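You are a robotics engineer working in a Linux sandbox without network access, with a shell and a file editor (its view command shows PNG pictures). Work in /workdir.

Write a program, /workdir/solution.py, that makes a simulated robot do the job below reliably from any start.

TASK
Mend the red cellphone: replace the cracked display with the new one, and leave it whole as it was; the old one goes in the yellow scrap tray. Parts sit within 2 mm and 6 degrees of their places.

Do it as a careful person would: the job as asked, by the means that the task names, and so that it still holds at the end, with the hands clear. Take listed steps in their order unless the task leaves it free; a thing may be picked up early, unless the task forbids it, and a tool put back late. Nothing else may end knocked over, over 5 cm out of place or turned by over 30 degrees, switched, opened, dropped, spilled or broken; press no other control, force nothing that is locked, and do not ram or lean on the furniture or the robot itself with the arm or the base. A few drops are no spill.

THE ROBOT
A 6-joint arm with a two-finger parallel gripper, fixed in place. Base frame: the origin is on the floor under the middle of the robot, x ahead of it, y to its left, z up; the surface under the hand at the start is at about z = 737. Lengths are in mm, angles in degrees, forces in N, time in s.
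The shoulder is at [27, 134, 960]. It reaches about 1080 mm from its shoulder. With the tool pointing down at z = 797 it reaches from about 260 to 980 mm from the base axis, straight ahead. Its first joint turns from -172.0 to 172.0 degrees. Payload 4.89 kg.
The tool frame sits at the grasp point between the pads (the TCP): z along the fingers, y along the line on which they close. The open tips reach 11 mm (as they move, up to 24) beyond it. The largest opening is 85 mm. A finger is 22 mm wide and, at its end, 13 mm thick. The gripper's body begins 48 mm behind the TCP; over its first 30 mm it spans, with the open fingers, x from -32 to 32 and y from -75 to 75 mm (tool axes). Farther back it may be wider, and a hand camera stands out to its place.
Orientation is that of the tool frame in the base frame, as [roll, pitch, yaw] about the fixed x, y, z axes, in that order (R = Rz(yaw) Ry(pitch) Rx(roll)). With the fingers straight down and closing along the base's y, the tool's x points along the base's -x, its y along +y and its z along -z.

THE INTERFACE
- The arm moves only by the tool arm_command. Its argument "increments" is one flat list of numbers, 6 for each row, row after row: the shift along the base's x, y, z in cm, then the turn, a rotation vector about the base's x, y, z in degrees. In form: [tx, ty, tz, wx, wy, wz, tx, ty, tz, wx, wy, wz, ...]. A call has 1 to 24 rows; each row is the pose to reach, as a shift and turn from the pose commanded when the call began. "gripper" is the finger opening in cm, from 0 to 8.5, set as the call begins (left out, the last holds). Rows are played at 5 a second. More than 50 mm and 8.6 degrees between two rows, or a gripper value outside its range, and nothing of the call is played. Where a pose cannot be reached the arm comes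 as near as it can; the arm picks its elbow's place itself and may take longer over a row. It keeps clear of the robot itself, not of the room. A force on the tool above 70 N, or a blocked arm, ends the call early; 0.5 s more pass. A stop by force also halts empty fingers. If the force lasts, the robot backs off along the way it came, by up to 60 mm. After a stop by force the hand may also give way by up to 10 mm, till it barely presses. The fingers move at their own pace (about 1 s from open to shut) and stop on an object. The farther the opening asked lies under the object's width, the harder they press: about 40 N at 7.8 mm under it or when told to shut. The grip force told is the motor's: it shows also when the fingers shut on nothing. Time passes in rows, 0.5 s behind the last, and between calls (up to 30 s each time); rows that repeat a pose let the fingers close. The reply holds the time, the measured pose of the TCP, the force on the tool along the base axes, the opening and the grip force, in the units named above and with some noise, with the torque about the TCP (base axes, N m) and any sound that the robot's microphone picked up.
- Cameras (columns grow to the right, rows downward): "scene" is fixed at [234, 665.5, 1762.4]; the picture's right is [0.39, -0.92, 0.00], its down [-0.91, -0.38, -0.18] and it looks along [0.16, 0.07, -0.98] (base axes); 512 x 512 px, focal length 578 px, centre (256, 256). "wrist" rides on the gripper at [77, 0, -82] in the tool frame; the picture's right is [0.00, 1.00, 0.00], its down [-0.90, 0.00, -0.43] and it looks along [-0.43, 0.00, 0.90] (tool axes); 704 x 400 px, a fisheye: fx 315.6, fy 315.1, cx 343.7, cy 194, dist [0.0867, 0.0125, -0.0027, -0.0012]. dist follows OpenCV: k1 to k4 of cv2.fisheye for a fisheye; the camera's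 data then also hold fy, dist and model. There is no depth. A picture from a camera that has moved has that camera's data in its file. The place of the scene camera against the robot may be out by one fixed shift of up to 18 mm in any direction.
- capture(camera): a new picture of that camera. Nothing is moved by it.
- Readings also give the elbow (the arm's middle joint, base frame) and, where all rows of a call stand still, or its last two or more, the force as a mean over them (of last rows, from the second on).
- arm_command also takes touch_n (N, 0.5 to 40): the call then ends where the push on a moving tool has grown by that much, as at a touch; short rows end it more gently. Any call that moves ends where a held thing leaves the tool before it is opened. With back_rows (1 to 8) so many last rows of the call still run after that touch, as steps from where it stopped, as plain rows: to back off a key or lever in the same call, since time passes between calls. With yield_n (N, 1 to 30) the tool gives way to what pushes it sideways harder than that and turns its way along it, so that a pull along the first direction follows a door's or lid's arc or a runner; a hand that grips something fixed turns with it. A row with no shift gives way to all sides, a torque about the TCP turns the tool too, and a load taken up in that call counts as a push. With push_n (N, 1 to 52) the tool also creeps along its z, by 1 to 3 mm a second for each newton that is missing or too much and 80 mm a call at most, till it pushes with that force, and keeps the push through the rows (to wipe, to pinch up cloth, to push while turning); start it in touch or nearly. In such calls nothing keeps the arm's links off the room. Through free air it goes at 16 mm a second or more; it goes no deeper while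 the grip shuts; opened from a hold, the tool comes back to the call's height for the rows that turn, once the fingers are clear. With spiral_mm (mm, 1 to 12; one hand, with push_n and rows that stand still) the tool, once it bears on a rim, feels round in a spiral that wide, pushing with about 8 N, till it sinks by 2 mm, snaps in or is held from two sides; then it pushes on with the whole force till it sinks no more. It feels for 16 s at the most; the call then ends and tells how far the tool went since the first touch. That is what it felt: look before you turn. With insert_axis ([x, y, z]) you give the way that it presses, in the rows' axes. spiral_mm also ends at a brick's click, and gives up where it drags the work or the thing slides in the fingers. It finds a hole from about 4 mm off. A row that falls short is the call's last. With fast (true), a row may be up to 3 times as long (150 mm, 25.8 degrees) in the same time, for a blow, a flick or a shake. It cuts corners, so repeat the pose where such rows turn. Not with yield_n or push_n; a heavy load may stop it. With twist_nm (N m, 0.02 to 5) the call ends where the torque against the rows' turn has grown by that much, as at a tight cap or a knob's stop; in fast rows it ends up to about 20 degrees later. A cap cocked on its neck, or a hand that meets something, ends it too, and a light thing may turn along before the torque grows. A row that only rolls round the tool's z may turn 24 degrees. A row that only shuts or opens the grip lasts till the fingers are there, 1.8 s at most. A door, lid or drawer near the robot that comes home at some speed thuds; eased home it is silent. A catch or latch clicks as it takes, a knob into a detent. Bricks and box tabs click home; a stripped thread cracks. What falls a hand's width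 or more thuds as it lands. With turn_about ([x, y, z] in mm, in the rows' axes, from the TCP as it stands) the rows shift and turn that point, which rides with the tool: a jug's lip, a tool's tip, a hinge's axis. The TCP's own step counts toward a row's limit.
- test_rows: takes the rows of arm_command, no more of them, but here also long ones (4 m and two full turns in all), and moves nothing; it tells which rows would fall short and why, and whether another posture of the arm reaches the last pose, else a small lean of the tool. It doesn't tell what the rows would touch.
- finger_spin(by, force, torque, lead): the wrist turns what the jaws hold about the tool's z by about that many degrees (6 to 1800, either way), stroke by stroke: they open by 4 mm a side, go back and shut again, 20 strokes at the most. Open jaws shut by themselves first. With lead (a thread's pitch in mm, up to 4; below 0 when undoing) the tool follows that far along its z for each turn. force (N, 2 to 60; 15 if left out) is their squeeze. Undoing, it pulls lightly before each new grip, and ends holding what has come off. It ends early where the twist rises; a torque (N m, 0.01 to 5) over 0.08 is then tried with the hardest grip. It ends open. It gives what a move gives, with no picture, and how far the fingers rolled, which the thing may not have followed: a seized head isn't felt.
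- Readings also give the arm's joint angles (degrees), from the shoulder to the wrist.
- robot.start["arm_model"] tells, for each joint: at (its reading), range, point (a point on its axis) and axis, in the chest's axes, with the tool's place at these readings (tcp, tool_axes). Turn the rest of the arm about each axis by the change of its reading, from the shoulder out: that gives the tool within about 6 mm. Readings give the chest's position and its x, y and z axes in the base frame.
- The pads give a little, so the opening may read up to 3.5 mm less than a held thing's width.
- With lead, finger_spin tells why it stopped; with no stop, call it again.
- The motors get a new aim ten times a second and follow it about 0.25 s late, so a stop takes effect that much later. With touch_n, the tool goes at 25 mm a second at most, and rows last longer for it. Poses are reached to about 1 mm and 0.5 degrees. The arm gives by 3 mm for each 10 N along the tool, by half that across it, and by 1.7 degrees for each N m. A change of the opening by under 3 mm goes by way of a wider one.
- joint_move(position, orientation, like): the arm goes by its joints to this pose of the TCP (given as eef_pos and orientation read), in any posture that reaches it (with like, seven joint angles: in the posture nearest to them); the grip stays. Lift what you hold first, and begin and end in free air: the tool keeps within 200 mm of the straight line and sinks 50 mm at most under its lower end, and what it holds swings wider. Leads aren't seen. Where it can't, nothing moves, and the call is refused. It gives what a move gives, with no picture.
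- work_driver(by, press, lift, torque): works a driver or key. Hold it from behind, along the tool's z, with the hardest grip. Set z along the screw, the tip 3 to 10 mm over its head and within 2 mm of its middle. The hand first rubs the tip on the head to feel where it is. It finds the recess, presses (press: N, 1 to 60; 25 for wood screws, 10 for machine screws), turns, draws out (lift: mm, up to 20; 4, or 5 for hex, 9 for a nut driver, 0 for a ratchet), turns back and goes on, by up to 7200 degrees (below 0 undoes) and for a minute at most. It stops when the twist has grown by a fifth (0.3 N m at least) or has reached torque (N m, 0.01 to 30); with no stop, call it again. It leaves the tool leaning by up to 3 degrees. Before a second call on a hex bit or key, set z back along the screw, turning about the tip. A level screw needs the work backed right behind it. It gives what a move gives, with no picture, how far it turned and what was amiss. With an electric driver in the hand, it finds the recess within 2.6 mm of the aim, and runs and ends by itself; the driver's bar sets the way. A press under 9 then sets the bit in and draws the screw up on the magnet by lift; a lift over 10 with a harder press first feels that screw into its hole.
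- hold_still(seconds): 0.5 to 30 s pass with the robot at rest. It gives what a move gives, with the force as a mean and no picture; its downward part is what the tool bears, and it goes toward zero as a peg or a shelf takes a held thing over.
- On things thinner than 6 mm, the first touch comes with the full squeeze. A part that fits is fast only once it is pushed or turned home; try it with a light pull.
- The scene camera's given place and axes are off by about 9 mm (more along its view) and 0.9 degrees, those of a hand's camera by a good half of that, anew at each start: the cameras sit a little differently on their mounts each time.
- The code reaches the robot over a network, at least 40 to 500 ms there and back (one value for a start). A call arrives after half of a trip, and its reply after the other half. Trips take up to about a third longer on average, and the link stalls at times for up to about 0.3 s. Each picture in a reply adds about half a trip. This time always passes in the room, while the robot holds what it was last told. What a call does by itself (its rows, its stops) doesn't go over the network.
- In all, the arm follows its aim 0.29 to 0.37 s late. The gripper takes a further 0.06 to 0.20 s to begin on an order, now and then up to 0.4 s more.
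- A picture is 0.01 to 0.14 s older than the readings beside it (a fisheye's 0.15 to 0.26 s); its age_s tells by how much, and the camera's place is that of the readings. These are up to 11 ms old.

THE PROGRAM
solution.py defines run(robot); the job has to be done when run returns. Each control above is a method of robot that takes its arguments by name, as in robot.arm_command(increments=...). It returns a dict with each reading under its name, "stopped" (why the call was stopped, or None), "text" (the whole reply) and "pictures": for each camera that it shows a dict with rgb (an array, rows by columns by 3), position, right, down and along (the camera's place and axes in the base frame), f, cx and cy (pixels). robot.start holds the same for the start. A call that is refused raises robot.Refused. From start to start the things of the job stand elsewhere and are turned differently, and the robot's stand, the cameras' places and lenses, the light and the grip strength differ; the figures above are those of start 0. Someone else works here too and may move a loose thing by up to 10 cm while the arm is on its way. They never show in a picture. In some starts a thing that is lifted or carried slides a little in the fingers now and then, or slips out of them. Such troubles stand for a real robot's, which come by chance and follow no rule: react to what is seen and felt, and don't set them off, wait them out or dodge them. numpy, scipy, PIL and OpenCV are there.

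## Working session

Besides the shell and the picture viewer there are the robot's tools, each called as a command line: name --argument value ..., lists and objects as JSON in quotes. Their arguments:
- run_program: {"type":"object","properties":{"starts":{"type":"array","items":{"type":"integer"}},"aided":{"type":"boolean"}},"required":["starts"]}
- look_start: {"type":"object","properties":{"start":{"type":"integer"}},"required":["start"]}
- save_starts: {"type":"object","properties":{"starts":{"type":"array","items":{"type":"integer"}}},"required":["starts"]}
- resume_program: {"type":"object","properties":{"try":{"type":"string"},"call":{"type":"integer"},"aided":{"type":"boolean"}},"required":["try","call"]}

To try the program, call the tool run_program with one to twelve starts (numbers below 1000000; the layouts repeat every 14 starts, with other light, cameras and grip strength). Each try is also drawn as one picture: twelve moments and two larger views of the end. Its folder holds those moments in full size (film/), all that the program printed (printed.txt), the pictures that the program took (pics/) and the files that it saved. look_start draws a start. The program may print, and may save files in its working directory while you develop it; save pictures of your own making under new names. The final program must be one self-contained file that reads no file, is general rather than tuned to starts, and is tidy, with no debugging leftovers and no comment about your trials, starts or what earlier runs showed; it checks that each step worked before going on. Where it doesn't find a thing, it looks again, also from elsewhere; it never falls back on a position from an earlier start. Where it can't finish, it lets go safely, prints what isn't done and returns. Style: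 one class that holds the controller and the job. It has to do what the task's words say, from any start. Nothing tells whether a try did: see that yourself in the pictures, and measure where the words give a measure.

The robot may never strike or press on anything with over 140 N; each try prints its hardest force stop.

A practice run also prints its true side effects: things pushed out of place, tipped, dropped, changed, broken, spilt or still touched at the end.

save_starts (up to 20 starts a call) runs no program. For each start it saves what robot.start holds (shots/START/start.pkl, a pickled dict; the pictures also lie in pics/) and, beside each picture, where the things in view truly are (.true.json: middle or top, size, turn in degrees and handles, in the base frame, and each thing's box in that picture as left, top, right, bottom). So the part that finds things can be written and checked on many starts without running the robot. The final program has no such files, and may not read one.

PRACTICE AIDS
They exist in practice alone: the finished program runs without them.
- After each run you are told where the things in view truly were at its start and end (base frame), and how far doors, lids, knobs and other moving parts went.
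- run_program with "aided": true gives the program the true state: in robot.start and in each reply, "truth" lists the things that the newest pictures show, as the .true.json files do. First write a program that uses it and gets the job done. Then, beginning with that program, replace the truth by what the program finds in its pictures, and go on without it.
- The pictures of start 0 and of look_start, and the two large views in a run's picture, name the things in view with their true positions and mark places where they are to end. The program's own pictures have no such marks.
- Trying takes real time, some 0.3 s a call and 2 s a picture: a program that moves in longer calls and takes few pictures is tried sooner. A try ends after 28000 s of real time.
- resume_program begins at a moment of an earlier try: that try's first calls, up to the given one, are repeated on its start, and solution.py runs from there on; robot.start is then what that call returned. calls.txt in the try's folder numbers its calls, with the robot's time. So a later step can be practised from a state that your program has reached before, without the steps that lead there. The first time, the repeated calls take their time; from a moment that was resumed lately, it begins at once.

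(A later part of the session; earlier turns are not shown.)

```bash
cd /workdir; ls; wc -l dev/main.py dev/debug.py; sed -n 1,420p dev/main.py
```

```text
dev
pics
runs
shots
solution.py
start0
  804 dev/main.py
   44 dev/debug.py
  848 total
"""Replace the cracked display of the red cellphone.

The front shell and the bezel come off and wait on the mat, the cracked display
goes into the scrap tray, and the new display, the bezel and the shell go in.
Things are found by fitting their outlines to pictures of the hand camera, which
is first calibrated on the phone. Heights are found by touch, and the latches are
checked by their sound.

Poses are 4 x 4 matrices in mm and degrees. The frame of a part lies in the middle
of its underside, with z up and x toward the end of the phone that has the display.
"""
from collections import namedtuple

import cv2
import numpy as np
from numpy.linalg import inv, norm
from scipy.spatial.transform import Rotation

Outline = namedtuple('Outline', 'points outward channel side')
Part = namedtuple('Part', 'name length width height seat play rails outline')
View = namedtuple('View', 'levels lens tool opening')
Edges = namedtuple('Edges', 'points pixels normals weights seen')


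def pose(shift=(0, 0, 0), turn=(0, 0, 0)):
    """The pose with this shift and rotation vector."""
    result = np.eye(4)
    result[:3, :3] = Rotation.from_rotvec(turn, degrees=True).as_matrix()
    result[:3, 3] = shift
    return result


def turn_of(frame):
    return Rotation.from_matrix(frame[:3, :3]).as_rotvec(degrees=True)


def yaw_of(frame):
    return np.degrees(np.arctan2(frame[1, 0], frame[0, 0]))


def tilt_of(frame):
    return np.degrees(np.arccos(min(abs(frame[2, 2]), 1)))


def flat(frame, height):
    """The frame laid level at this height."""
    return pose((*frame[:2, 3], height), (0, 0, yaw_of(frame)))


def raised(frame, by):
    return pose((0, 0, by)) @ frame


def carry(frame, points):
    return np.asarray(points) @ frame[:3, :3].T + frame[:3, 3]


def wrap(angle):
    return (angle + 180) % 360 - 180


def finger_reach(opening):
    """How far the fingertips reach beyond the TCP."""
    return np.interp(opening, (0, 20, 35.5, 38.6, 42.6, 48.4, 56.4, 70.2, 85.1),
                     (23.7, 24.2, 23.1, 22.65, 22.15, 21.3, 19.8, 16.2, 10.8))


def outline(*rectangles):
    """Samples along rectangles (x from, x to, half width, corner, profile, channel, side).

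    The profile lists (outward, z) points of the rim's cross section. The side is 1
    where the channel's colour lies inside the rectangle, -1 where it lies outside.
    """
    samples = []
    for x0, x1, half, corner, profile, channel, side in rectangles:
        profile = np.array(profile + profile[-1:] * (4 - len(profile)), float)
        for outward, start, end in (((-1, 0), (x0, -half), (x0, half)), ((1, 0), (x1, -half), (x1, half)),
                                    ((0, -1), (x0, -half), (x1, -half)), ((0, 1), (x0, half), (x1, half))):
            span = np.subtract(end, start)
            for along in np.linspace(corner, norm(span) - corner, int(norm(span) / 2.5)):
                xy = start + span * along / norm(span) + profile[:, :1] * outward
                samples.append((np.c_[xy, profile[:, 1]], (*outward, 0), channel, side))
    return Outline(*map(np.array, zip(*samples)))


LIGHT, RED, YELLOW = range(3)
CHANNELS = np.float32([[1 / 3, 1 / 3, 1 / 3], [1, -1, 0], [0, 1, -1]])

# seat: the part's place along the phone; play: how far above it the part may stop and
# still be in; rails: the finger opening that presses a latching part home.
SHELL = Part('front shell', 112, 48, 6, seat=0, play=1.2, rails=39, outline=outline(
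    (-56, 56, 24, 7, [(0, 1.2), (0, 4.6), (-0.3, 5.2), (-1.5, 5.7)], RED, 1),
    (-50, -3, 18.5, 1.5, [(0, 5.7), (0, 5)], RED, -1),
    (7.9, 45.7, 15.4, 1.5, [(0, 5.7), (0, 5)], RED, -1)))
BEZEL = Part('bezel', 46, 38.4, 4, seat=25, play=0.9, rails=30, outline=outline(
    (-22.8, 22.75, 19.05, 2.5, [(0, 4), (0, 3.6)], LIGHT, 1),
    (-20, 19.85, 15.4, 1.5, [(0, 4), (0, 3.6)], LIGHT, -1)))
NEW = Part('new display', 46, 35, 3, seat=25, play=0.6, rails=None, outline=outline(
    (-22.85, 22.7, 17.33, 2.5, [(0, 3)], LIGHT, 1),
    (-15.5, 21, 15.3, 1.5, [(0, 3)], LIGHT, -1),
    (-21.7, -17.3, 11.85, 1.5, [(0, 3)], RED, 1)))
OLD = NEW._replace(name='cracked display')
TRAY = Part('scrap tray', 120, 95, 24, seat=None, play=None, rails=None, outline=outline(
    (-60, 60, 47.5, 14, [(0, 24), (0, 22), (-3, 0)], YELLOW, 1)))

DOWN = pose(turn=(0, 180, 0))   # tool pointing down, with the camera on the -x side
ROUGH_TABLE = 737.0             # first guess of the table's height
BOARD_OVER_MAT = 22.0
BOARD_OVER_HOLDER = 8.0
HOLDER = (70, 37)               # half length and half width
TRAY_FLOOR = 4.0
MAP_RADIUS, MAP_CELL = 260, 2.0
ROUNDS = 12                     # rounds of looking and acting that one step may take

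# How far a fit may stray from its guess: along x, y, z and about x, y, z.
LEVEL = (15, 15, 15, 0.01, 0.01, 5)
FREE = (5, 5, 5, 10, 10, 5)
MOUNT = (6, 6, 6, 0.6, 0.6, 0.6)


class Trouble(Exception):
    """An action did not work out; its step looks again and goes on from what it sees."""


class Mender:
    def __init__(self, robot):
        self.robot = robot
        self.note(robot.start)
        self.aim = self.tool[:3, 3].copy()
        self.mount = inv(self.tool) @ self.camera_of(robot.start['pictures']['wrist'])
        self.mat = ROUGH_TABLE
        self.phone = None       # frame of the front shell in its place
        self.clutter = None     # map of the places where nothing may be laid
        self.where = {}         # last known pose of each thing
        self.held = None        # the part in the hand, its pose there, the opening on it
        self.in_hand = None
        self.span = None
        self.latched = False
        self.failed_grips = 0

    # ---------------------------------------------------------------- the job

    def run(self):
        steps = (('find the phone', self.find_phone),
                 ('find the new display, the tray and room to work', self.find_supplies),
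                 ('take the front shell off', lambda: self.take_off(SHELL)),
                 ('take the bezel off', lambda: self.take_off(BEZEL)),
                 ('put the cracked display in the scrap tray', self.scrap),
                 ('fit the new display', lambda: self.install(NEW)),
                 ('fit the bezel', lambda: self.install(BEZEL)),
                 ('fit the front shell', lambda: self.install(SHELL)),
                 ('see that the cracked display is still in the tray', self.scrap))
        for number, (name, step) in enumerate(steps):
            if not self.work(name, step):
                print('Not done:', '; '.join(name for name, _ in steps[number:]))
                break
        else:
            print('The phone is mended and the cracked display is in the tray.')
        self.work('move the hand clear', self.withdraw)

    def work(self, name, step):
        """Repeat a step till it sees that its aim is reached."""
        self.latched, self.failed_grips = False, 0
        for _ in range(ROUNDS):
            try:
                self.let_go()
                if step():
                    return True
            except (Trouble, self.robot.Refused) as trouble:
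                print(f'{name}: {trouble}')
        return False

    def find_phone(self):
        for spot in self.phone_spots():
            self.travel(self.eye_pose(spot, 310, -65), opening=85)
            found = self.sightings(SHELL, self.picture(), spot, 250, (BOARD_OVER_MAT,), cell=2)
            if found:
                self.calibrate(found[0])
                self.feel_height()
                return True
        raise Trouble('the phone is not to be seen')

    def find_supplies(self):
        views = list(self.overviews(0))
        self.map_clutter(views)
        for part in (TRAY, NEW):
            if part.name not in self.where:
                self.locate(part, views)
        return True

    def take_off(self, part):
        frame = self.locate(part)
        if self.on_mat(frame):
            return True
        self.pick(part, frame)
        self.lay()
        return False

    def scrap(self):
        tray = self.locate(TRAY)
        frame = self.locate(OLD)
        inside = np.abs(carry(inv(tray) @ frame, self.corners(OLD)))
        if (inside < (TRAY.length / 2, TRAY.width / 2, TRAY.height)).all():
            return True
        self.pick(OLD, frame)
        self.drop_in_tray(tray)
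        return False

    def install(self, part):
        frame = self.locate(part)
        if self.seated(part, frame):
            if part.rails is None or self.latched:
                return True
            if self.press(part):
                return False
        true_grip = self.pick(part, frame) and self.on_mat(frame)
        if not (true_grip and self.insert(part)):
            self.lay()
        return False

    def withdraw(self):
        self.shift((0, 0, max(self.mat + 200 - self.aim[2], 1)), step=25, opening=85)
        return True

    # ---------------------------------------------------------------- places

    def home(self, part):
        return self.phone @ pose((part.seat, 0, 0))

    def seated(self, part, frame):
        error = inv(self.home(part)) @ frame
        return norm(error[:2, 3]) < 1.4 and abs(error[2, 3]) < 1.8 and norm(turn_of(error)) < 3

    def on_mat(self, frame):
        return tilt_of(frame) < 3 and abs(frame[2, 3] - self.mat) < 2.5

    @staticmethod
    def corners(part):
        return np.array([(x * part.length / 2, y * part.width / 2, 0) for x in (-1, 1) for y in (-1, 1)])

    def ground(self, points):
        """Height of the mat, the holder or the phone under these points."""
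        offset = np.abs(carry(inv(self.phone), points)[:, :2])
        board = self.phone[2, 3]
        return np.select([(offset < (SHELL.length / 2, SHELL.width / 2)).all(1), (offset < HOLDER).all(1)],
                         [board, board - BOARD_OVER_HOLDER], self.mat)

    def map_clutter(self, views):
        """Mark all that isn't bare mat, which is told by its colour."""
        total, count = 0, 0
        for view in views:
            levels, seen = self.plan_view(view, flat(self.phone, self.mat), MAP_RADIUS, MAP_CELL)
            total = total + seen[..., None] * levels[..., 1:] / (levels[..., :1] + 10)
            count = count + seen
        colour = total / np.maximum(count, 1)[..., None]
        middle = (slice(len(colour) // 4, -len(colour) // 4),) * 2
        odd = norm(colour - np.median(colour[middle][count[middle] > 0], axis=0), axis=2) > 0.15
        odd = cv2.morphologyEx(np.uint8(odd | (count == 0)), cv2.MORPH_OPEN, np.ones((7, 7), np.uint8))
        labels = cv2.connectedComponents(1 - odd)[1]
        self.clutter = np.uint8(labels != np.argmax(np.bincount(labels[middle].ravel(), 1 - odd[middle].ravel())))
        self.block(self.clutter, self.phone, *HOLDER)

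    def block(self, chart, frame, half_length, half_width):
        box = [(x * half_length, y * half_width, 0) for x, y in ((-1, -1), (-1, 1), (1, 1), (1, -1))]
        cells = (carry(inv(self.phone) @ frame, box)[:, 1::-1] + MAP_RADIUS) / MAP_CELL
        cv2.fillConvexPoly(chart, np.int32(np.rint(cells)), 1)

    def free_spot(self, part):
        """A near place on the mat with room for the part and the fingers, over a clear way."""
        chart = self.clutter.copy()
        for other in (SHELL, BEZEL, NEW, OLD, TRAY):
            if other is not part and other.name in self.where:
                self.block(chart, self.where[other.name], other.length / 2 + 5, other.width / 2 + 10)

        def covered(half_length, half_width):
            size = (int(half_width / MAP_CELL) * 2 + 1, int(half_length / MAP_CELL) * 2 + 1)
            return 1 - cv2.blur(np.float32(1 - chart), size, borderType=cv2.BORDER_CONSTANT)

        cells = np.moveaxis(np.indices(chart.shape), 0, -1)
        here = (carry(inv(self.phone), self.aim)[:2] + MAP_RADIUS) / MAP_CELL
        cost = MAP_CELL * norm(cells - here, axis=2)
        cost += 30000 * covered(part.length / 2 + 10, part.width / 2 + 26)
        cost += 200 * covered(part.length / 2 + 25, part.width / 2 + 40)
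        under = covered(part.length / 2, part.width / 2)
        for share in np.linspace(0.1, 0.9, 9):
            way = np.clip(np.int32(here + share * (cells - here)), 0, len(chart) - 1)
            cost += 25 * under[way[..., 0], way[..., 1]]
        best = np.unravel_index(np.argmin(cost), cost.shape)
        return flat(self.phone @ pose((*(np.multiply(best, MAP_CELL) - MAP_RADIUS), 0)), self.mat)

    # ---------------------------------------------------------------- handling

    def feel_height(self):
        """Touch the holder on both sides of the phone; correct all heights by that."""
        opening = SHELL.width + 9
        contact = raised(self.facing(self.phone), finger_reach(opening) - BOARD_OVER_HOLDER)
        self.travel(raised(contact, 22), opening=opening)
        self.settle(raised(contact, 22))
        self.lower(raised(contact, 6))
        if not self.touch(14):
            raise Trouble('the holder is not where it was seen')
        error = self.tool[2, 3] - finger_reach(self.opening) + BOARD_OVER_HOLDER - self.phone[2, 3]
        self.phone = self.where[SHELL.name] = raised(self.phone, error)
        self.mount = pose((0, 0, -error)) @ self.mount
        self.mat = self.phone[2, 3] - BOARD_OVER_MAT
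        for part in (BEZEL, OLD):
            self.where[part.name] = self.home(part)

    def grips(self, part, frame):
        """Ways to grip a part, best first: its pose in the hand, the width between the pads."""
        options = []
        for turn, width, length in ((0, part.width, part.length), (90, part.length, part.width)):
            if width > 70:
                continue
            for along in (0, -length / 6, length / 6, -length / 3, length / 3):
                spot = pose(turn=(0, 0, turn)) @ pose((along, 0, 0))
                tips = carry(frame @ spot, [(x, y * (width / 2 + out), 0) for x in (-11, 0, 11)
                                            for y in (-1, 1) for out in (3, 9, 15)])
                buried = max((self.ground(tips) - tips[:, 2]).max(), 0)
                hands = [spot @ pose((0, 0, finger_reach(width)), (0, 0, flip)) @ DOWN for flip in (0, 180)]
                hand = min(hands, key=lambda h: max(abs(self.twist(at @ h)) for at in (frame, self.home(part))))
                options.append((buried + abs(along) / 6 + turn / 90, inv(hand), width))
        options = [option[1:] for option in sorted(options, key=lambda option: option[0])]
        first = self.failed_grips % min(len(options), 4)
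        return options[first:] + options[:first]

    def pick(self, part, frame):
        """Grip and lift a part. Tells whether it is held across, with the tips level with its foot."""
        in_phone = self.seated(part, frame)
        resting = in_phone or self.on_mat(frame)
        if resting:
            frame = self.home(part) if in_phone else flat(frame, self.mat)
        elif tilt_of(frame) < 2:
            frame = flat(frame, frame[2, 3])
        # The shell is flush with the phone's body, so the tips have to stop above the seam.
        over_seam = part is SHELL and self.ground(frame[None, :3, 3])[0] > frame[2, 3] - 2.5 > self.mat + 15
        for in_hand, width in self.grips(part, frame):
            opening = width + (4.6 if in_phone and not over_seam else 7.5)
            level = frame @ inv(in_hand)
            hover = level @ pose((0, 0, -part.height - 4))
            self.travel(hover, opening=opening)
            self.settle(hover)
            if over_seam:
                self.lower(level @ pose((0, 0, -0.9)))
                self.settle(level @ pose((0, 0, -0.9)), tolerance=0.55)
            else:
                self.touch(part.height + (8 if resting else 5.5))
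            short = finger_reach(width) - finger_reach(opening) - (inv(level) @ self.tool)[2, 3]
            if over_seam or short < part.height - 0.6:
                break
            self.move(hover @ pose((0, 0, -3)), step=4)
        else:
            raise Trouble(f'there is no room for the fingers at the {part.name}')
        self.grip(width - 5.5)
        if abs(self.opening - width) > 2:
            self.failed_grips += 1
            self.grip(opening)
            raise Trouble(f'the fingers missed the {part.name}')
        seen = inv(self.tool) @ frame
        in_hand[::2, 3] = seen[::2, 3]
        self.held, self.in_hand, self.span, self.latched = part, in_hand, self.opening, False
        if self.shift((0, 0, 14), step=3, touch_n=25):
            self.failed_grips += 1
            self.release()
            raise Trouble(f'the {part.name} does not come up')
        return width == part.width and abs(short) < 1.8

    def look_in_hand(self):
        """Measure how the held part sits between the pads, where it can slide and pitch."""
        across = abs(self.in_hand[1, 1]) > 0.7
        slack = (3, 0.3, 3, 0.3, 6, 0.3) if across else (0.3, 3, 3, 6, 0.3, 0.3)
        view = self.picture()
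        fits = [self.fit(self.held, self.tool @ pose((x, 0, 0)) @ self.in_hand, [view], slack) for x in (0, -4, 4)]
        frame, quality = max(fits, key=lambda fit: fit[1])
        if quality > 0.5:
            self.in_hand = inv(self.tool) @ frame
        return quality > 0.5

    def lay(self):
        """Lay the held part flat on the mat, in line with the phone."""
        part = self.held
        for tries_left in (2, 1, 0):
            spot = self.free_spot(part)
            self.travel(raised(spot @ inv(self.in_hand), 30))
            self.look_in_hand()
            goal = spot @ inv(self.in_hand)
            self.move(raised(goal, 30))
            if not self.move(raised(goal, 7), step=4, touch_n=3):
                self.touch(14)
            if self.tool[2, 3] - goal[2, 3] < 4.5 or not tries_left:
                break
            self.block(self.clutter, spot, part.length / 2 + 10, part.width / 2 + 10)
        self.release()

    def drop_in_tray(self, tray):
        for _ in range(3):
            floor = raised(tray, TRAY_FLOOR + finger_reach(self.span))
            goal = self.facing(floor @ pose(turn=(0, 0, 90)))
            self.travel(raised(goal, 45) @ pose((-20, 0, 0)))
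            if self.fit(TRAY, tray, [self.picture()], (3, 3, 1, 0.1, 0.1, 2))[1] > 0.45:
                break
            self.lay()
            raise Trouble('the tray has been moved')
        self.travel(raised(goal, 7))
        self.touch(14)
        if self.tool[2, 3] - goal[2, 3] > 8:
            raise Trouble('the floor of the tray is not where it was seen')
        self.release()

    def insert(self, part):
        """Set the held part into its seat and let go. Tells whether that worked."""
        square = self.in_hand.copy()
        self.travel(raised(self.home(part) @ inv(square), 14))
        if not self.look_in_hand():
            return False
        slid = inv(square) @ self.in_hand
        if norm(turn_of(slid)) > 2.5 or abs(slid[2, 3]) > 2 or abs(slid[0, 3]) > 8:
            return False
        square[:3, 3] = self.in_hand[0, 3], 0, finger_reach(self.span)
        goal = self.home(part) @ inv(square)
```

```bash
cd /workdir; sed -n 420,900p dev/main.py
```

```text
        goal = self.home(part) @ inv(square)
        self.settle(raised(goal, 8), tolerance=1)
        self.settle(raised(goal, 5.5), tolerance=0.6)
        self.touch(9)
        # Under a light load, work the part toward its place till it sinks in.
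        for nudge in range(24):
            error = self.tool[:3, 3] - goal[:3, 3]
            sunk = error[2] < part.play
            if self.latched or sunk and abs(error @ goal[:3, 0]) < 0.6:
                self.release()
                return True
            feel = 0 if sunk else nudge // 6 * 0.3
            wish = goal[:3, :2] @ (feel * np.cos(2.4 * nudge), feel * np.sin(2.4 * nudge))
            step = 0.6 * (wish - error)
            step[2] = np.clip(0.3 * (self.load - (1 if sunk else 2.5)), -1, 1.5)
            self.shift(step, hold=3)
        return False

    def press(self, part):
        """Press a part home by its side rails. Tells whether it snapped in."""
        top = raised(self.facing(self.home(part)), part.height + finger_reach(part.rails))
        self.travel(raised(top, 6), opening=part.rails)
        self.settle(raised(top, 5), tolerance=0.7)
        self.touch(8)
        if self.tool[2, 3] - top[2, 3] < 2:
            for _ in range(8):
                if self.latched or self.load > 15:
                    break
                self.shift((0, 0, -1), step=0.5, hold=3)
        self.move(raised(top, 10), step=4)
        return self.latched

    def release(self):
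        part, self.held = self.held, None
        self.where[part.name] = self.tool @ self.in_hand
        self.grip(self.span + 5.5)
        self.shift((0, 0, 14), step=4)

    def let_go(self):
        if self.held is not None:
            self.lay()

    # ---------------------------------------------------------------- finding things

    def phone_spots(self):
        """Where to look for the phone: red on blue in the scene picture, then all along the table."""
        picture = self.robot.capture(camera='scene')['pictures']['scene']
        view = self.view_of(picture, self.camera_of(picture) @ inv(self.mount))
        cell, radius = 5, 950
        levels, seen = self.plan_view(view, pose((0, 0, self.mat + BOARD_OVER_MAT)), radius, cell)
        red = np.clip(levels[..., RED] - 2 * np.abs(levels[..., YELLOW]), 0, None) * seen
        blue = np.clip(np.minimum(-levels[..., RED], -levels[..., YELLOW]), 0, None) * seen
        score = cv2.GaussianBlur(red, (0, 0), 15 / cell) * cv2.GaussianBlur(blue, (0, 0), 25 / cell)
        spots = [np.multiply(peak, cell) - radius for peak in self.peaks(score, 3, 120 // cell)]
        spots += [650 * np.array([np.cos(angle), np.sin(angle)]) for angle in np.radians((0, 30, 60, -30, -60))]
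        return [pose((*spot, self.mat), (0, 0, np.degrees(np.arctan2(*spot[::-1]))))
                for spot in spots if 300 < norm(spot) < radius]

    def calibrate(self, guess):
        """Fit the phone's pose and the camera's mount to views from all round the phone."""
        views, own = [], []
        twist = self.twist(self.facing(guess))
        turns = [np.clip(twist - np.copysign(by, twist), -130, 130) - twist for by in (180, 90)]
        for turn, side, height in ((turns[0], 0, 75), (turns[1], 0, 65), (0, 75, 80), (0, -75, 80), (0, 0, 55)):
            spot = self.facing(raised(guess, SHELL.height))
            self.travel(spot @ pose(turn=(0, 0, -turn)) @ pose((-22, side, -height)), hold=2)
            views.append(self.picture())
            found = self.sightings(SHELL, views[-1], guess, 40, (guess[2, 3] - self.mat,), cell=2)
            if not found:
                raise Trouble('the phone is not where it was seen')
            own.append(found[0])
            guess = flat(found[0], found[0][2, 3])
        mount = self.mount
        self.phone, quality = self.fit(SHELL, guess, views, LEVEL, (20, 4, 2, 1.5, 1.5), own)
        if quality < 0.8:
            self.mount = mount
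            raise Trouble('the views of the phone disagree')
        self.phone = flat(self.phone, self.phone[2, 3])
        self.mat = self.phone[2, 3] - BOARD_OVER_MAT

    def overviews(self, turn):
        """Pictures that together show the mat around the phone."""
        for ahead in (-95, 80):
            self.travel(self.facing(flat(self.phone, self.mat) @ pose(turn=(0, 0, turn)))
                        @ pose((-ahead, 0, -240)), opening=85, hold=2)
            yield self.picture()

    def locate(self, part, views=()):
        """Measure a thing's pose: where it was last, or else wherever the overviews show it."""
        def guesses():
            if part.name in self.where:
                yield self.where[part.name]
            for batch in (views, self.overviews(0), self.overviews(90)):
                for view in batch:
                    cell = 2 if part.length > 100 else 1
                    yield from self.sightings(part, view, self.phone, MAP_RADIUS, (2,), cell)
                    if part is not TRAY and batch is not views:
                        yield from self.sightings(part, view, self.phone, 100, (13, 25), cell)

        for guess in guesses():
            frame = self.inspect(part, guess)
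            if frame is not None:
                self.where[part.name] = frame
                return frame
        raise Trouble(f'the {part.name} is not to be seen')

    def inspect(self, part, guess):
        """The pose of a thing near a guess, from two close views; None if it isn't there."""
        views = []
        for side in (35, -35):
            self.travel(self.eye_pose(guess, part.height + 35 + 0.45 * part.length, 22, side), opening=85, hold=2)
            views.append(self.picture())
            frame, quality = self.fit(part, guess, views, FREE if len(views) == 2 else (5, 5, 1, 10, 10, 5))
            if quality < 0.7 and len(views) == 1:
                heights = (0,) if part is TRAY else (1, 7, 15, 25)
                found = self.sightings(part, views[0], guess, 60, heights, 1)
                if not found:
                    return None
                frame = found[0]
            guess = frame
        if quality < 0.7 or part in (NEW, OLD) and self.cracked(frame, views) != (part is OLD):
            return None
        return frame

    def eye_pose(self, frame, height, ahead, side=0):
        return self.facing(flat(frame, frame[2, 3])) @ pose((-ahead, side, -height))

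    def cracked(self, frame, views):
        """Whether thin bright lines run over a display's glass."""
        scores = []
        for view in views:
            glass = self.plan_view(view, frame @ pose((3, 0, NEW.height)), 11, 0.4)[0][..., LIGHT]
            lines = cv2.morphologyEx(cv2.GaussianBlur(glass, (0, 0), 1), cv2.MORPH_TOPHAT, np.ones((7, 7), np.uint8))
            scores.append(np.percentile(lines, 93))
        return np.mean(scores) > 9

    # ---------------------------------------------------------------- seeing

    @staticmethod
    def camera_of(picture):
        camera = pose(picture['position'])
        axes = np.column_stack([picture['right'], picture['down'], picture['along']])
        camera[:3, :3] = Rotation.from_matrix(axes).as_matrix()
        return camera

    @staticmethod
    def view_of(picture, tool, opening=None):
        return View(np.float32(picture['rgb']) @ CHANNELS.T, picture, tool, opening)

    def picture(self):
        return self.view_of(self.robot.capture(camera='wrist')['pictures']['wrist'], self.tool, self.opening)

    def project(self, view, points):
        lens = view.lens
        local = carry(inv(view.tool @ self.mount), points)
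        off_axis = np.hypot(local[..., 0], local[..., 1]) + 1e-9
        angle = np.arctan2(off_axis, local[..., 2])
        if lens.get('model') == 'fisheye':
            spread = angle * np.polyval([*lens['dist'][::-1], 1], np.minimum(angle, 1.4) ** 2)
        else:
            spread = np.tan(np.minimum(angle, 1.5))
        focal = lens['f'], lens.get('fy', lens['f'])
        return local[..., :2] * (spread / off_axis)[..., None] * focal + (lens['cx'], lens['cy'])

    def visible(self, view, points):
        """Which points lie in the picture and not behind the fingers."""
        pixels = self.project(view, points)
        rows, columns = view.levels.shape[:2]
        inside = ((pixels > 4) & (pixels < (columns - 5, rows - 16))).all(-1)
        if view.opening is None:
            return inside
        eye = self.mount[:3, 3]
        ray = carry(inv(view.tool), points) - eye
        ahead = np.maximum(-ray[..., 0], 1e-6)
        enters, leaves = (eye[0] - 13) / ahead, np.minimum((eye[0] + 13) / ahead, 1)
        hidden = ((enters < 1) & (eye[2] + enters * ray[..., 2] < finger_reach(view.opening) + 2)
                  & (np.abs(eye[1] + leaves * ray[..., 1]) > view.opening / 2 + 1.5))
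        return inside & ~hidden

    def plan_view(self, view, frame, radius, cell):
        """The picture redrawn on a square of the frame's xy plane, and which cells it shows."""
        span = np.arange(-radius, radius + cell / 2, cell)
        points = carry(frame, np.stack(np.meshgrid(span, span, [0], indexing='ij'), -1)[:, :, 0])
        pixels = np.float32(self.project(view, points))
        levels = cv2.remap(view.levels, pixels[..., 0], pixels[..., 1], cv2.INTER_LINEAR,
                           borderMode=cv2.BORDER_REPLICATE)
        return levels, self.visible(view, points)

    @staticmethod
    def peaks(score, count, apart):
        score = np.float32(score).copy()
        for _ in range(count):
            row, column = np.unravel_index(np.argmax(score), score.shape)
            yield row, column
            cv2.circle(score, (int(column), int(row)), int(apart), 0, -1)

    def sightings(self, part, view, near, radius, heights, cell):
        """Poses at which a part's outline fits one picture, best first."""
        fits = [self.fit(part, guess, [view], (5, 5, 5, 10, 10, 5), (6, 4, 3, 2, 1.5)) for height in heights
                for guess in self.search(part, view, (*near[:2, 3], self.mat + height), radius, cell)]
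        return [frame for frame, quality in sorted(fits, key=lambda fit: -fit[1]) if quality > 0.7]

    def search(self, part, view, centre, radius, cell):
        """Slide and turn a part's outline over a level plane; give the best matches."""
        points, outward, channels, sides = part.outline
        margin = int(np.hypot(part.length, part.width) / 2 / cell) + 2
        half = int(radius / cell)
        levels, seen = self.plan_view(view, pose(np.add(centre, (0, 0, part.height))), (half + margin) * cell, cell)
        slopes = np.stack(np.gradient(cv2.GaussianBlur(levels, (0, 0), 0.9), axis=(0, 1)))
        slopes *= seen[..., None] / (np.hypot(*slopes) + 2)
        slopes = np.ascontiguousarray(np.moveaxis(slopes, 3, 1))
        size = 2 * half + 1
        best, best_yaw = np.zeros((2, size, size), np.float32)
        for yaw in range(0, 360, 4):
            turned = pose(turn=(0, 0, yaw))
            fields = np.tensordot(np.float32(turned[:2, :2].T), slopes, 1)
            cells = np.int32(np.rint(carry(turned, points[:, 0]) / cell)) + margin
            score = np.zeros_like(best)
            for (row, column, _), out, channel, side in zip(cells, outward, channels, sides):
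                patch = fields[abs(out[1]), channel, row:row + size, column:column + size]
                (np.subtract if side * out.sum() > 0 else np.add)(score, patch, out=score)
            best_yaw[score > best] = yaw
            best = np.maximum(best, score)
        return [pose(np.add(centre, ((row - half) * cell, (column - half) * cell, 0)), (0, 0, best_yaw[row, column]))
                for row, column in self.peaks(best, 5, 12 / cell)]

    def edges(self, part, frame, view, reach):
        """For each sample of the outline, the matching edge within so many pixels."""
        local, outward, channels, sides = part.outline
        index = np.arange(len(local))
        points, outward = carry(frame, local), outward @ frame[:3, :3].T
        pixels = self.project(view, points)
        along = self.project(view, points[:, 0] + np.cross(frame[:3, 2], outward)) - pixels[:, 0]
        along /= norm(along, axis=1, keepdims=True) + 1e-9
        normals = along[:, ::-1] * (1, -1)
        normals *= np.sign(np.sum(normals * (self.project(view, points[:, 0] + outward) - pixels[:, 0]), 1))[:, None]
        rim = np.argmax(sides[:, None] * np.sum(pixels * normals[:, None], 2), 1)
        pixels = pixels[index, rim]
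        steps = np.arange(-reach - 0.5, reach + 0.51, 0.25)
        taps = (pixels[:, None, None] + steps[:, None, None] * normals[:, None, None]
                + np.arange(-2, 3)[:, None] * along[:, None, None])
        taps = np.float32(taps.reshape(len(local), -1, 2))
        levels = cv2.remap(view.levels, taps[..., 0], taps[..., 1], cv2.INTER_CUBIC)[index, :, channels]
        levels = levels.reshape(len(local), len(steps), -1).mean(2)
        slope = sides[:, None] * (levels[:, :-4] - levels[:, 4:])
        before, peak, after, steps = slope[:, :-2], slope[:, 1:-1], slope[:, 2:], steps[3:-3]
        score = ((peak >= before) & (peak > after) & (peak > 3)) * np.abs(peak) * np.exp(-2 * (steps / reach) ** 2)
        best = np.argmax(score, 1)
        before, peak, after = before[index, best], peak[index, best], after[index, best]
        seen = self.visible(view, points[index, rim])
        weights = seen * (score[index, best] > 0) * np.clip(peak / 15, 0, 1)
        offsets = (weights > 0) * (steps[best] + (before - after) / 8 / np.minimum(before - 2 * peak + after, -1e-6))
        return Edges(local[index, rim], pixels + offsets[:, None] * normals, normals, weights, seen)

    def fit(self, part, guess, views, slack, reaches=(10, 7, 5, 3, 2, 1.5, 1.5), own=None):
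        """Fit a part's pose to pictures; give it with the share of the outline that agrees.

        With the pose that each view shows on its own, the camera's mount is fitted too.
        """
        slack = np.array(slack + MOUNT if own else slack, float)
        mount, calibrating = self.mount, bool(own)

        def place(state):
            change = state * slack
            if calibrating:
                self.mount = mount @ pose(change[6:9], change[9:])
            return guess @ pose(change[:3], change[3:6])

        def errors(state):
            frame = place(state)
            return np.concatenate([np.sum((self.project(view, carry(frame, e.points)) - e.pixels) * e.normals, 1)
                                   for view, e in zip(views, found)])

        state = np.zeros(len(slack))
        for reach in reaches:
            frames = own or [place(state)] * len(views)
            found = [self.edges(part, frame, view, 2 if own else reach) for frame, view in zip(frames, views)]
            own = None
            weights, error = np.concatenate([e.weights for e in found]), errors(state)
            slopes = np.column_stack([(errors(state + d) - error) / 1e-3 for d in np.eye(len(state)) * 1e-3])
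            step = np.zeros(len(state))
            for scale in reach * np.array([1, 0.6, 0.4, 0.3, 0.3]):
                weighted = slopes.T * weights / (1 + ((error + slopes @ step) / scale) ** 2) ** 2
                step = -np.linalg.solve(weighted @ slopes + np.eye(len(state)), weighted @ error + state)
            state = state + step
        agree = np.sum(weights * (np.abs(errors(state)) < 1.2))
        return place(state), agree / max(sum(e.seen.sum() for e in found), 0.6 * len(weights))

    # ---------------------------------------------------------------- moving

    def note(self, reply):
        self.tool = pose(reply['eef_pos'])
        self.tool[:3, :3] = Rotation.from_euler('xyz', reply['orientation'], degrees=True).as_matrix()
        self.opening = reply['opening']
        self.load = reply.get('mean force', reply['force'])[2]

    def command(self, rows, opening=None, touch_n=None):
        """Play rows of (shift, turn). Tells whether a touch ended them."""
        options = {} if touch_n is None else {'touch_n': touch_n}
        if opening is not None:
            options['gripper'] = opening / 10
        rows = np.array(rows, float)
        reply = self.robot.arm_command(increments=(rows / (10, 10, 10, 1, 1, 1)).ravel().tolist(), **options)
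        self.note(reply)
        stopped = reply['stopped']
        self.aim = self.tool[:3, 3].copy() if stopped else self.aim + rows[-1, :3]
        heard = str(reply.get('heard', ''))
        if 'snap' in heard or 'pop' in heard:
            self.latched = heard.rfind('snap') > heard.rfind('pop')
        if self.held is not None and (self.opening < self.span - 2.5 or 'left the tool' in (stopped or '')):
            part, self.held = self.held, None
            fallen = self.tool @ self.in_hand
            self.where[part.name] = flat(fallen, self.ground(fallen[None, :3, 3])[0])
            raise Trouble(f'the {part.name} slipped out of the fingers')
        if stopped and touch_n is None:
            raise Trouble(stopped)
        return bool(stopped)

    def grip(self, opening):
        self.command(np.zeros((3, 6)), opening)

    def shift(self, by, step=20, hold=0, **options):
        count = max(1, int(np.ceil(norm(by) / step)))
        shares = np.minimum(np.arange(1, count + hold + 1) / count, 1)
        return self.command(np.outer(shares, (*by, 0, 0, 0)), **options)

    def touch(self, depth):
        """Creep along the fingers till something is felt."""
        return self.shift(self.tool[:3, 2] * depth, step=0.8, touch_n=2)

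    @staticmethod
    def twist(tool):
        """How far the wrist is turned from its middle, where the camera is toward the base."""
        return wrap(yaw_of(tool @ DOWN) - np.degrees(np.arctan2(tool[1, 3], tool[0, 3])))

    def facing(self, frame):
        """The tool pointing down on a frame, in line with it, with the wrist the less turned."""
        return min((frame @ pose(turn=(0, 0, flip)) @ DOWN for flip in (0, 180)), key=lambda t: abs(self.twist(t)))

    def move(self, goal, step=20, hold=1, **options):
        """Go straight to a pose, turning the way that keeps the wrist within its range."""
        shift = goal[:3, 3] - self.aim
        spin = self.twist(goal) - self.twist(self.tool) + wrap(np.degrees(
            np.arctan2(goal[1, 3], goal[0, 3]) - np.arctan2(self.tool[1, 3], self.tool[0, 3])))
        lean = turn_of(pose(turn=(0, 0, -spin)) @ goal @ inv(self.tool))
        count = max(1, int(np.ceil(max(norm(shift) / step, (abs(spin) + norm(lean)) / 7.5))))
        shares = np.minimum(np.arange(count + hold + 1) / count, 1)
        turns = [pose(turn=(0, 0, spin * share)) @ pose(turn=lean * share) for share in shares]
        for start in range(0, len(shares) - 1, 20):
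            rows = [(*(shift * (shares[row] - shares[start])), *turn_of(turns[row] @ inv(turns[start])))
                    for row in range(start + 1, min(start + 21, len(shares)))]
            if self.command(rows, **options):
                return True
        return False

    def lower(self, goal):
        if self.move(goal, step=4, touch_n=4):
            raise Trouble('something is in the way')

    def settle(self, goal, tolerance=0.8):
        """Go to a near pose and repeat that till the arm is measured there."""
        for _ in range(10):
            if np.abs(goal[:3, 3] - self.tool[:3, 3]).max() < tolerance:
                return
            lag = self.tool[:3, 3] - self.aim
            self.aim = self.aim + 0.15 * lag
            self.move(pose(-0.35 * lag) @ goal, step=4)

    def travel(self, goal, opening=None, hold=1):
        """Go to a pose by a way that clears the phone and the tray."""
        def clear(tool):
            return self.mat + BOARD_OVER_MAT + 36 + max(tilt_of(tool), tilt_of(goal))

        if self.aim[2] < clear(self.tool) - 1:
            self.shift((0, 0, clear(self.tool) - self.aim[2]), step=10)
        lift = max(clear(goal) - goal[2, 3], 0)
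        self.move(raised(goal, lift), step=40 if self.held is None else 18, hold=hold, opening=opening)
        if lift > 0:
            if lift > 6:
                self.settle(raised(goal, lift), tolerance=1.5)
            self.lower(goal)


def run(robot):
    Mender(robot).run()
```

```bash
cd /workdir; sed -n 900,1400p dev/main.py; cat dev/debug.py; cat dev/lg.sh
```

```text
# ---- development wrapper
import pickle, time
np.set_printoptions(precision=2, suppress=True, linewidth=220)
def V(T): return np.r_[T[:3,3], turn_of(T)]
class Dbg(Mender):
    npic=0; ncall=0
    def command(s, rows, opening=None, touch_n=None):
        try: return super().command(rows, opening, touch_n)
        finally:
            r=s.last
            s.log('   cmd t',r['clock'],'n',len(rows),'p',r['eef_pos'],'o',r['orientation'],'aim',s.aim,'F',r.get('mean force',r['force']),'op',r['opening'],r['finger_force'],'T' if touch_n else '',(r['stopped'] or '')[:70],r.get('heard',''))
    def log(s,*a):
        with open('log.txt','a') as f: print(*a,file=f)
    def note(s, reply): s.last=reply; super().note(reply)
    def picture(s):
        r=s.robot.capture(camera='wrist'); s.npic+=1
        pickle.dump(dict(pic=r['pictures']['wrist'],tool=s.tool,opening=s.opening,mount=s.mount,phone=s.phone,mat=s.mat,in_hand=s.in_hand,truth=r.get('truth')),open(f'v{s.npic:03d}.pkl','wb'))
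        t=r.get('truth') or []; t=t['things'] if isinstance(t,dict) else t
        s.log('  PIC',s.npic,[(x['name'][:5],x['centre'],x['yaw'],x['tilt']) for x in t if 'display' in x['name'] or 'shell' in x['name']])
        return s.view_of(r['pictures']['wrist'], s.tool, s.opening)
    def fit(s,part,guess,views,*a,**k):
        T,q=super().fit(part,guess,views,*a,**k); s.lastq=q
        if q>0.6 or len(views)>1: s.log('     fit',part.name,len(views),V(T),'q%.2f'%q)
        return T,q
    def look_in_hand(s):
        h=s.in_hand; ok=super().look_in_hand(); s.log('  INHAND',s.held.name,ok,V(inv(h)@s.in_hand),s.in_hand[:3,3]); return ok
    def locate(s,part,*a):
        T=super().locate(part,*a); s.log(' LOC',part.name,V(T),'q%.2f'%s.lastq); return T
    def feel_height(s):
        z=s.phone[2,3]; super().feel_height(); s.log(' PHONE',V(s.phone),'vision z %.2f'%z)
    def free_spot(s,part):
        T=super().free_spot(part); s.log(' SPOT',part.name,V(T)); cv2.imwrite('clutter.png',s.clutter*255); return T
    def work(s,name,step):
        s.log('STEP',name,s.last['clock'],'cpu',round(time.process_time())); return super().work(name,step)
    def pick(s,part,f):
        s.log(' PICK',part.name); r=super().pick(part,f); s.log(' PICKED',r); return r
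    def insert(s,part):
        s.log(' INSERT',part.name); r=super().insert(part); s.log(' INSERTED',r,s.latched); return r
    def press(s,part):
        s.log(' PRESS',part.name); r=super().press(part); s.log(' PRESSED',r); return r
def run(robot):
    Dbg(robot).run()
#!/bin/bash
# compact log
grep -v '     fit' $1/log.txt | sed 's/stopped in row/STOP/; s/: the force on the tool changed by as much.*//; s/aim \[[^]]*\]//; s/   cmd t//' | cut -c1-${2:-150}
```

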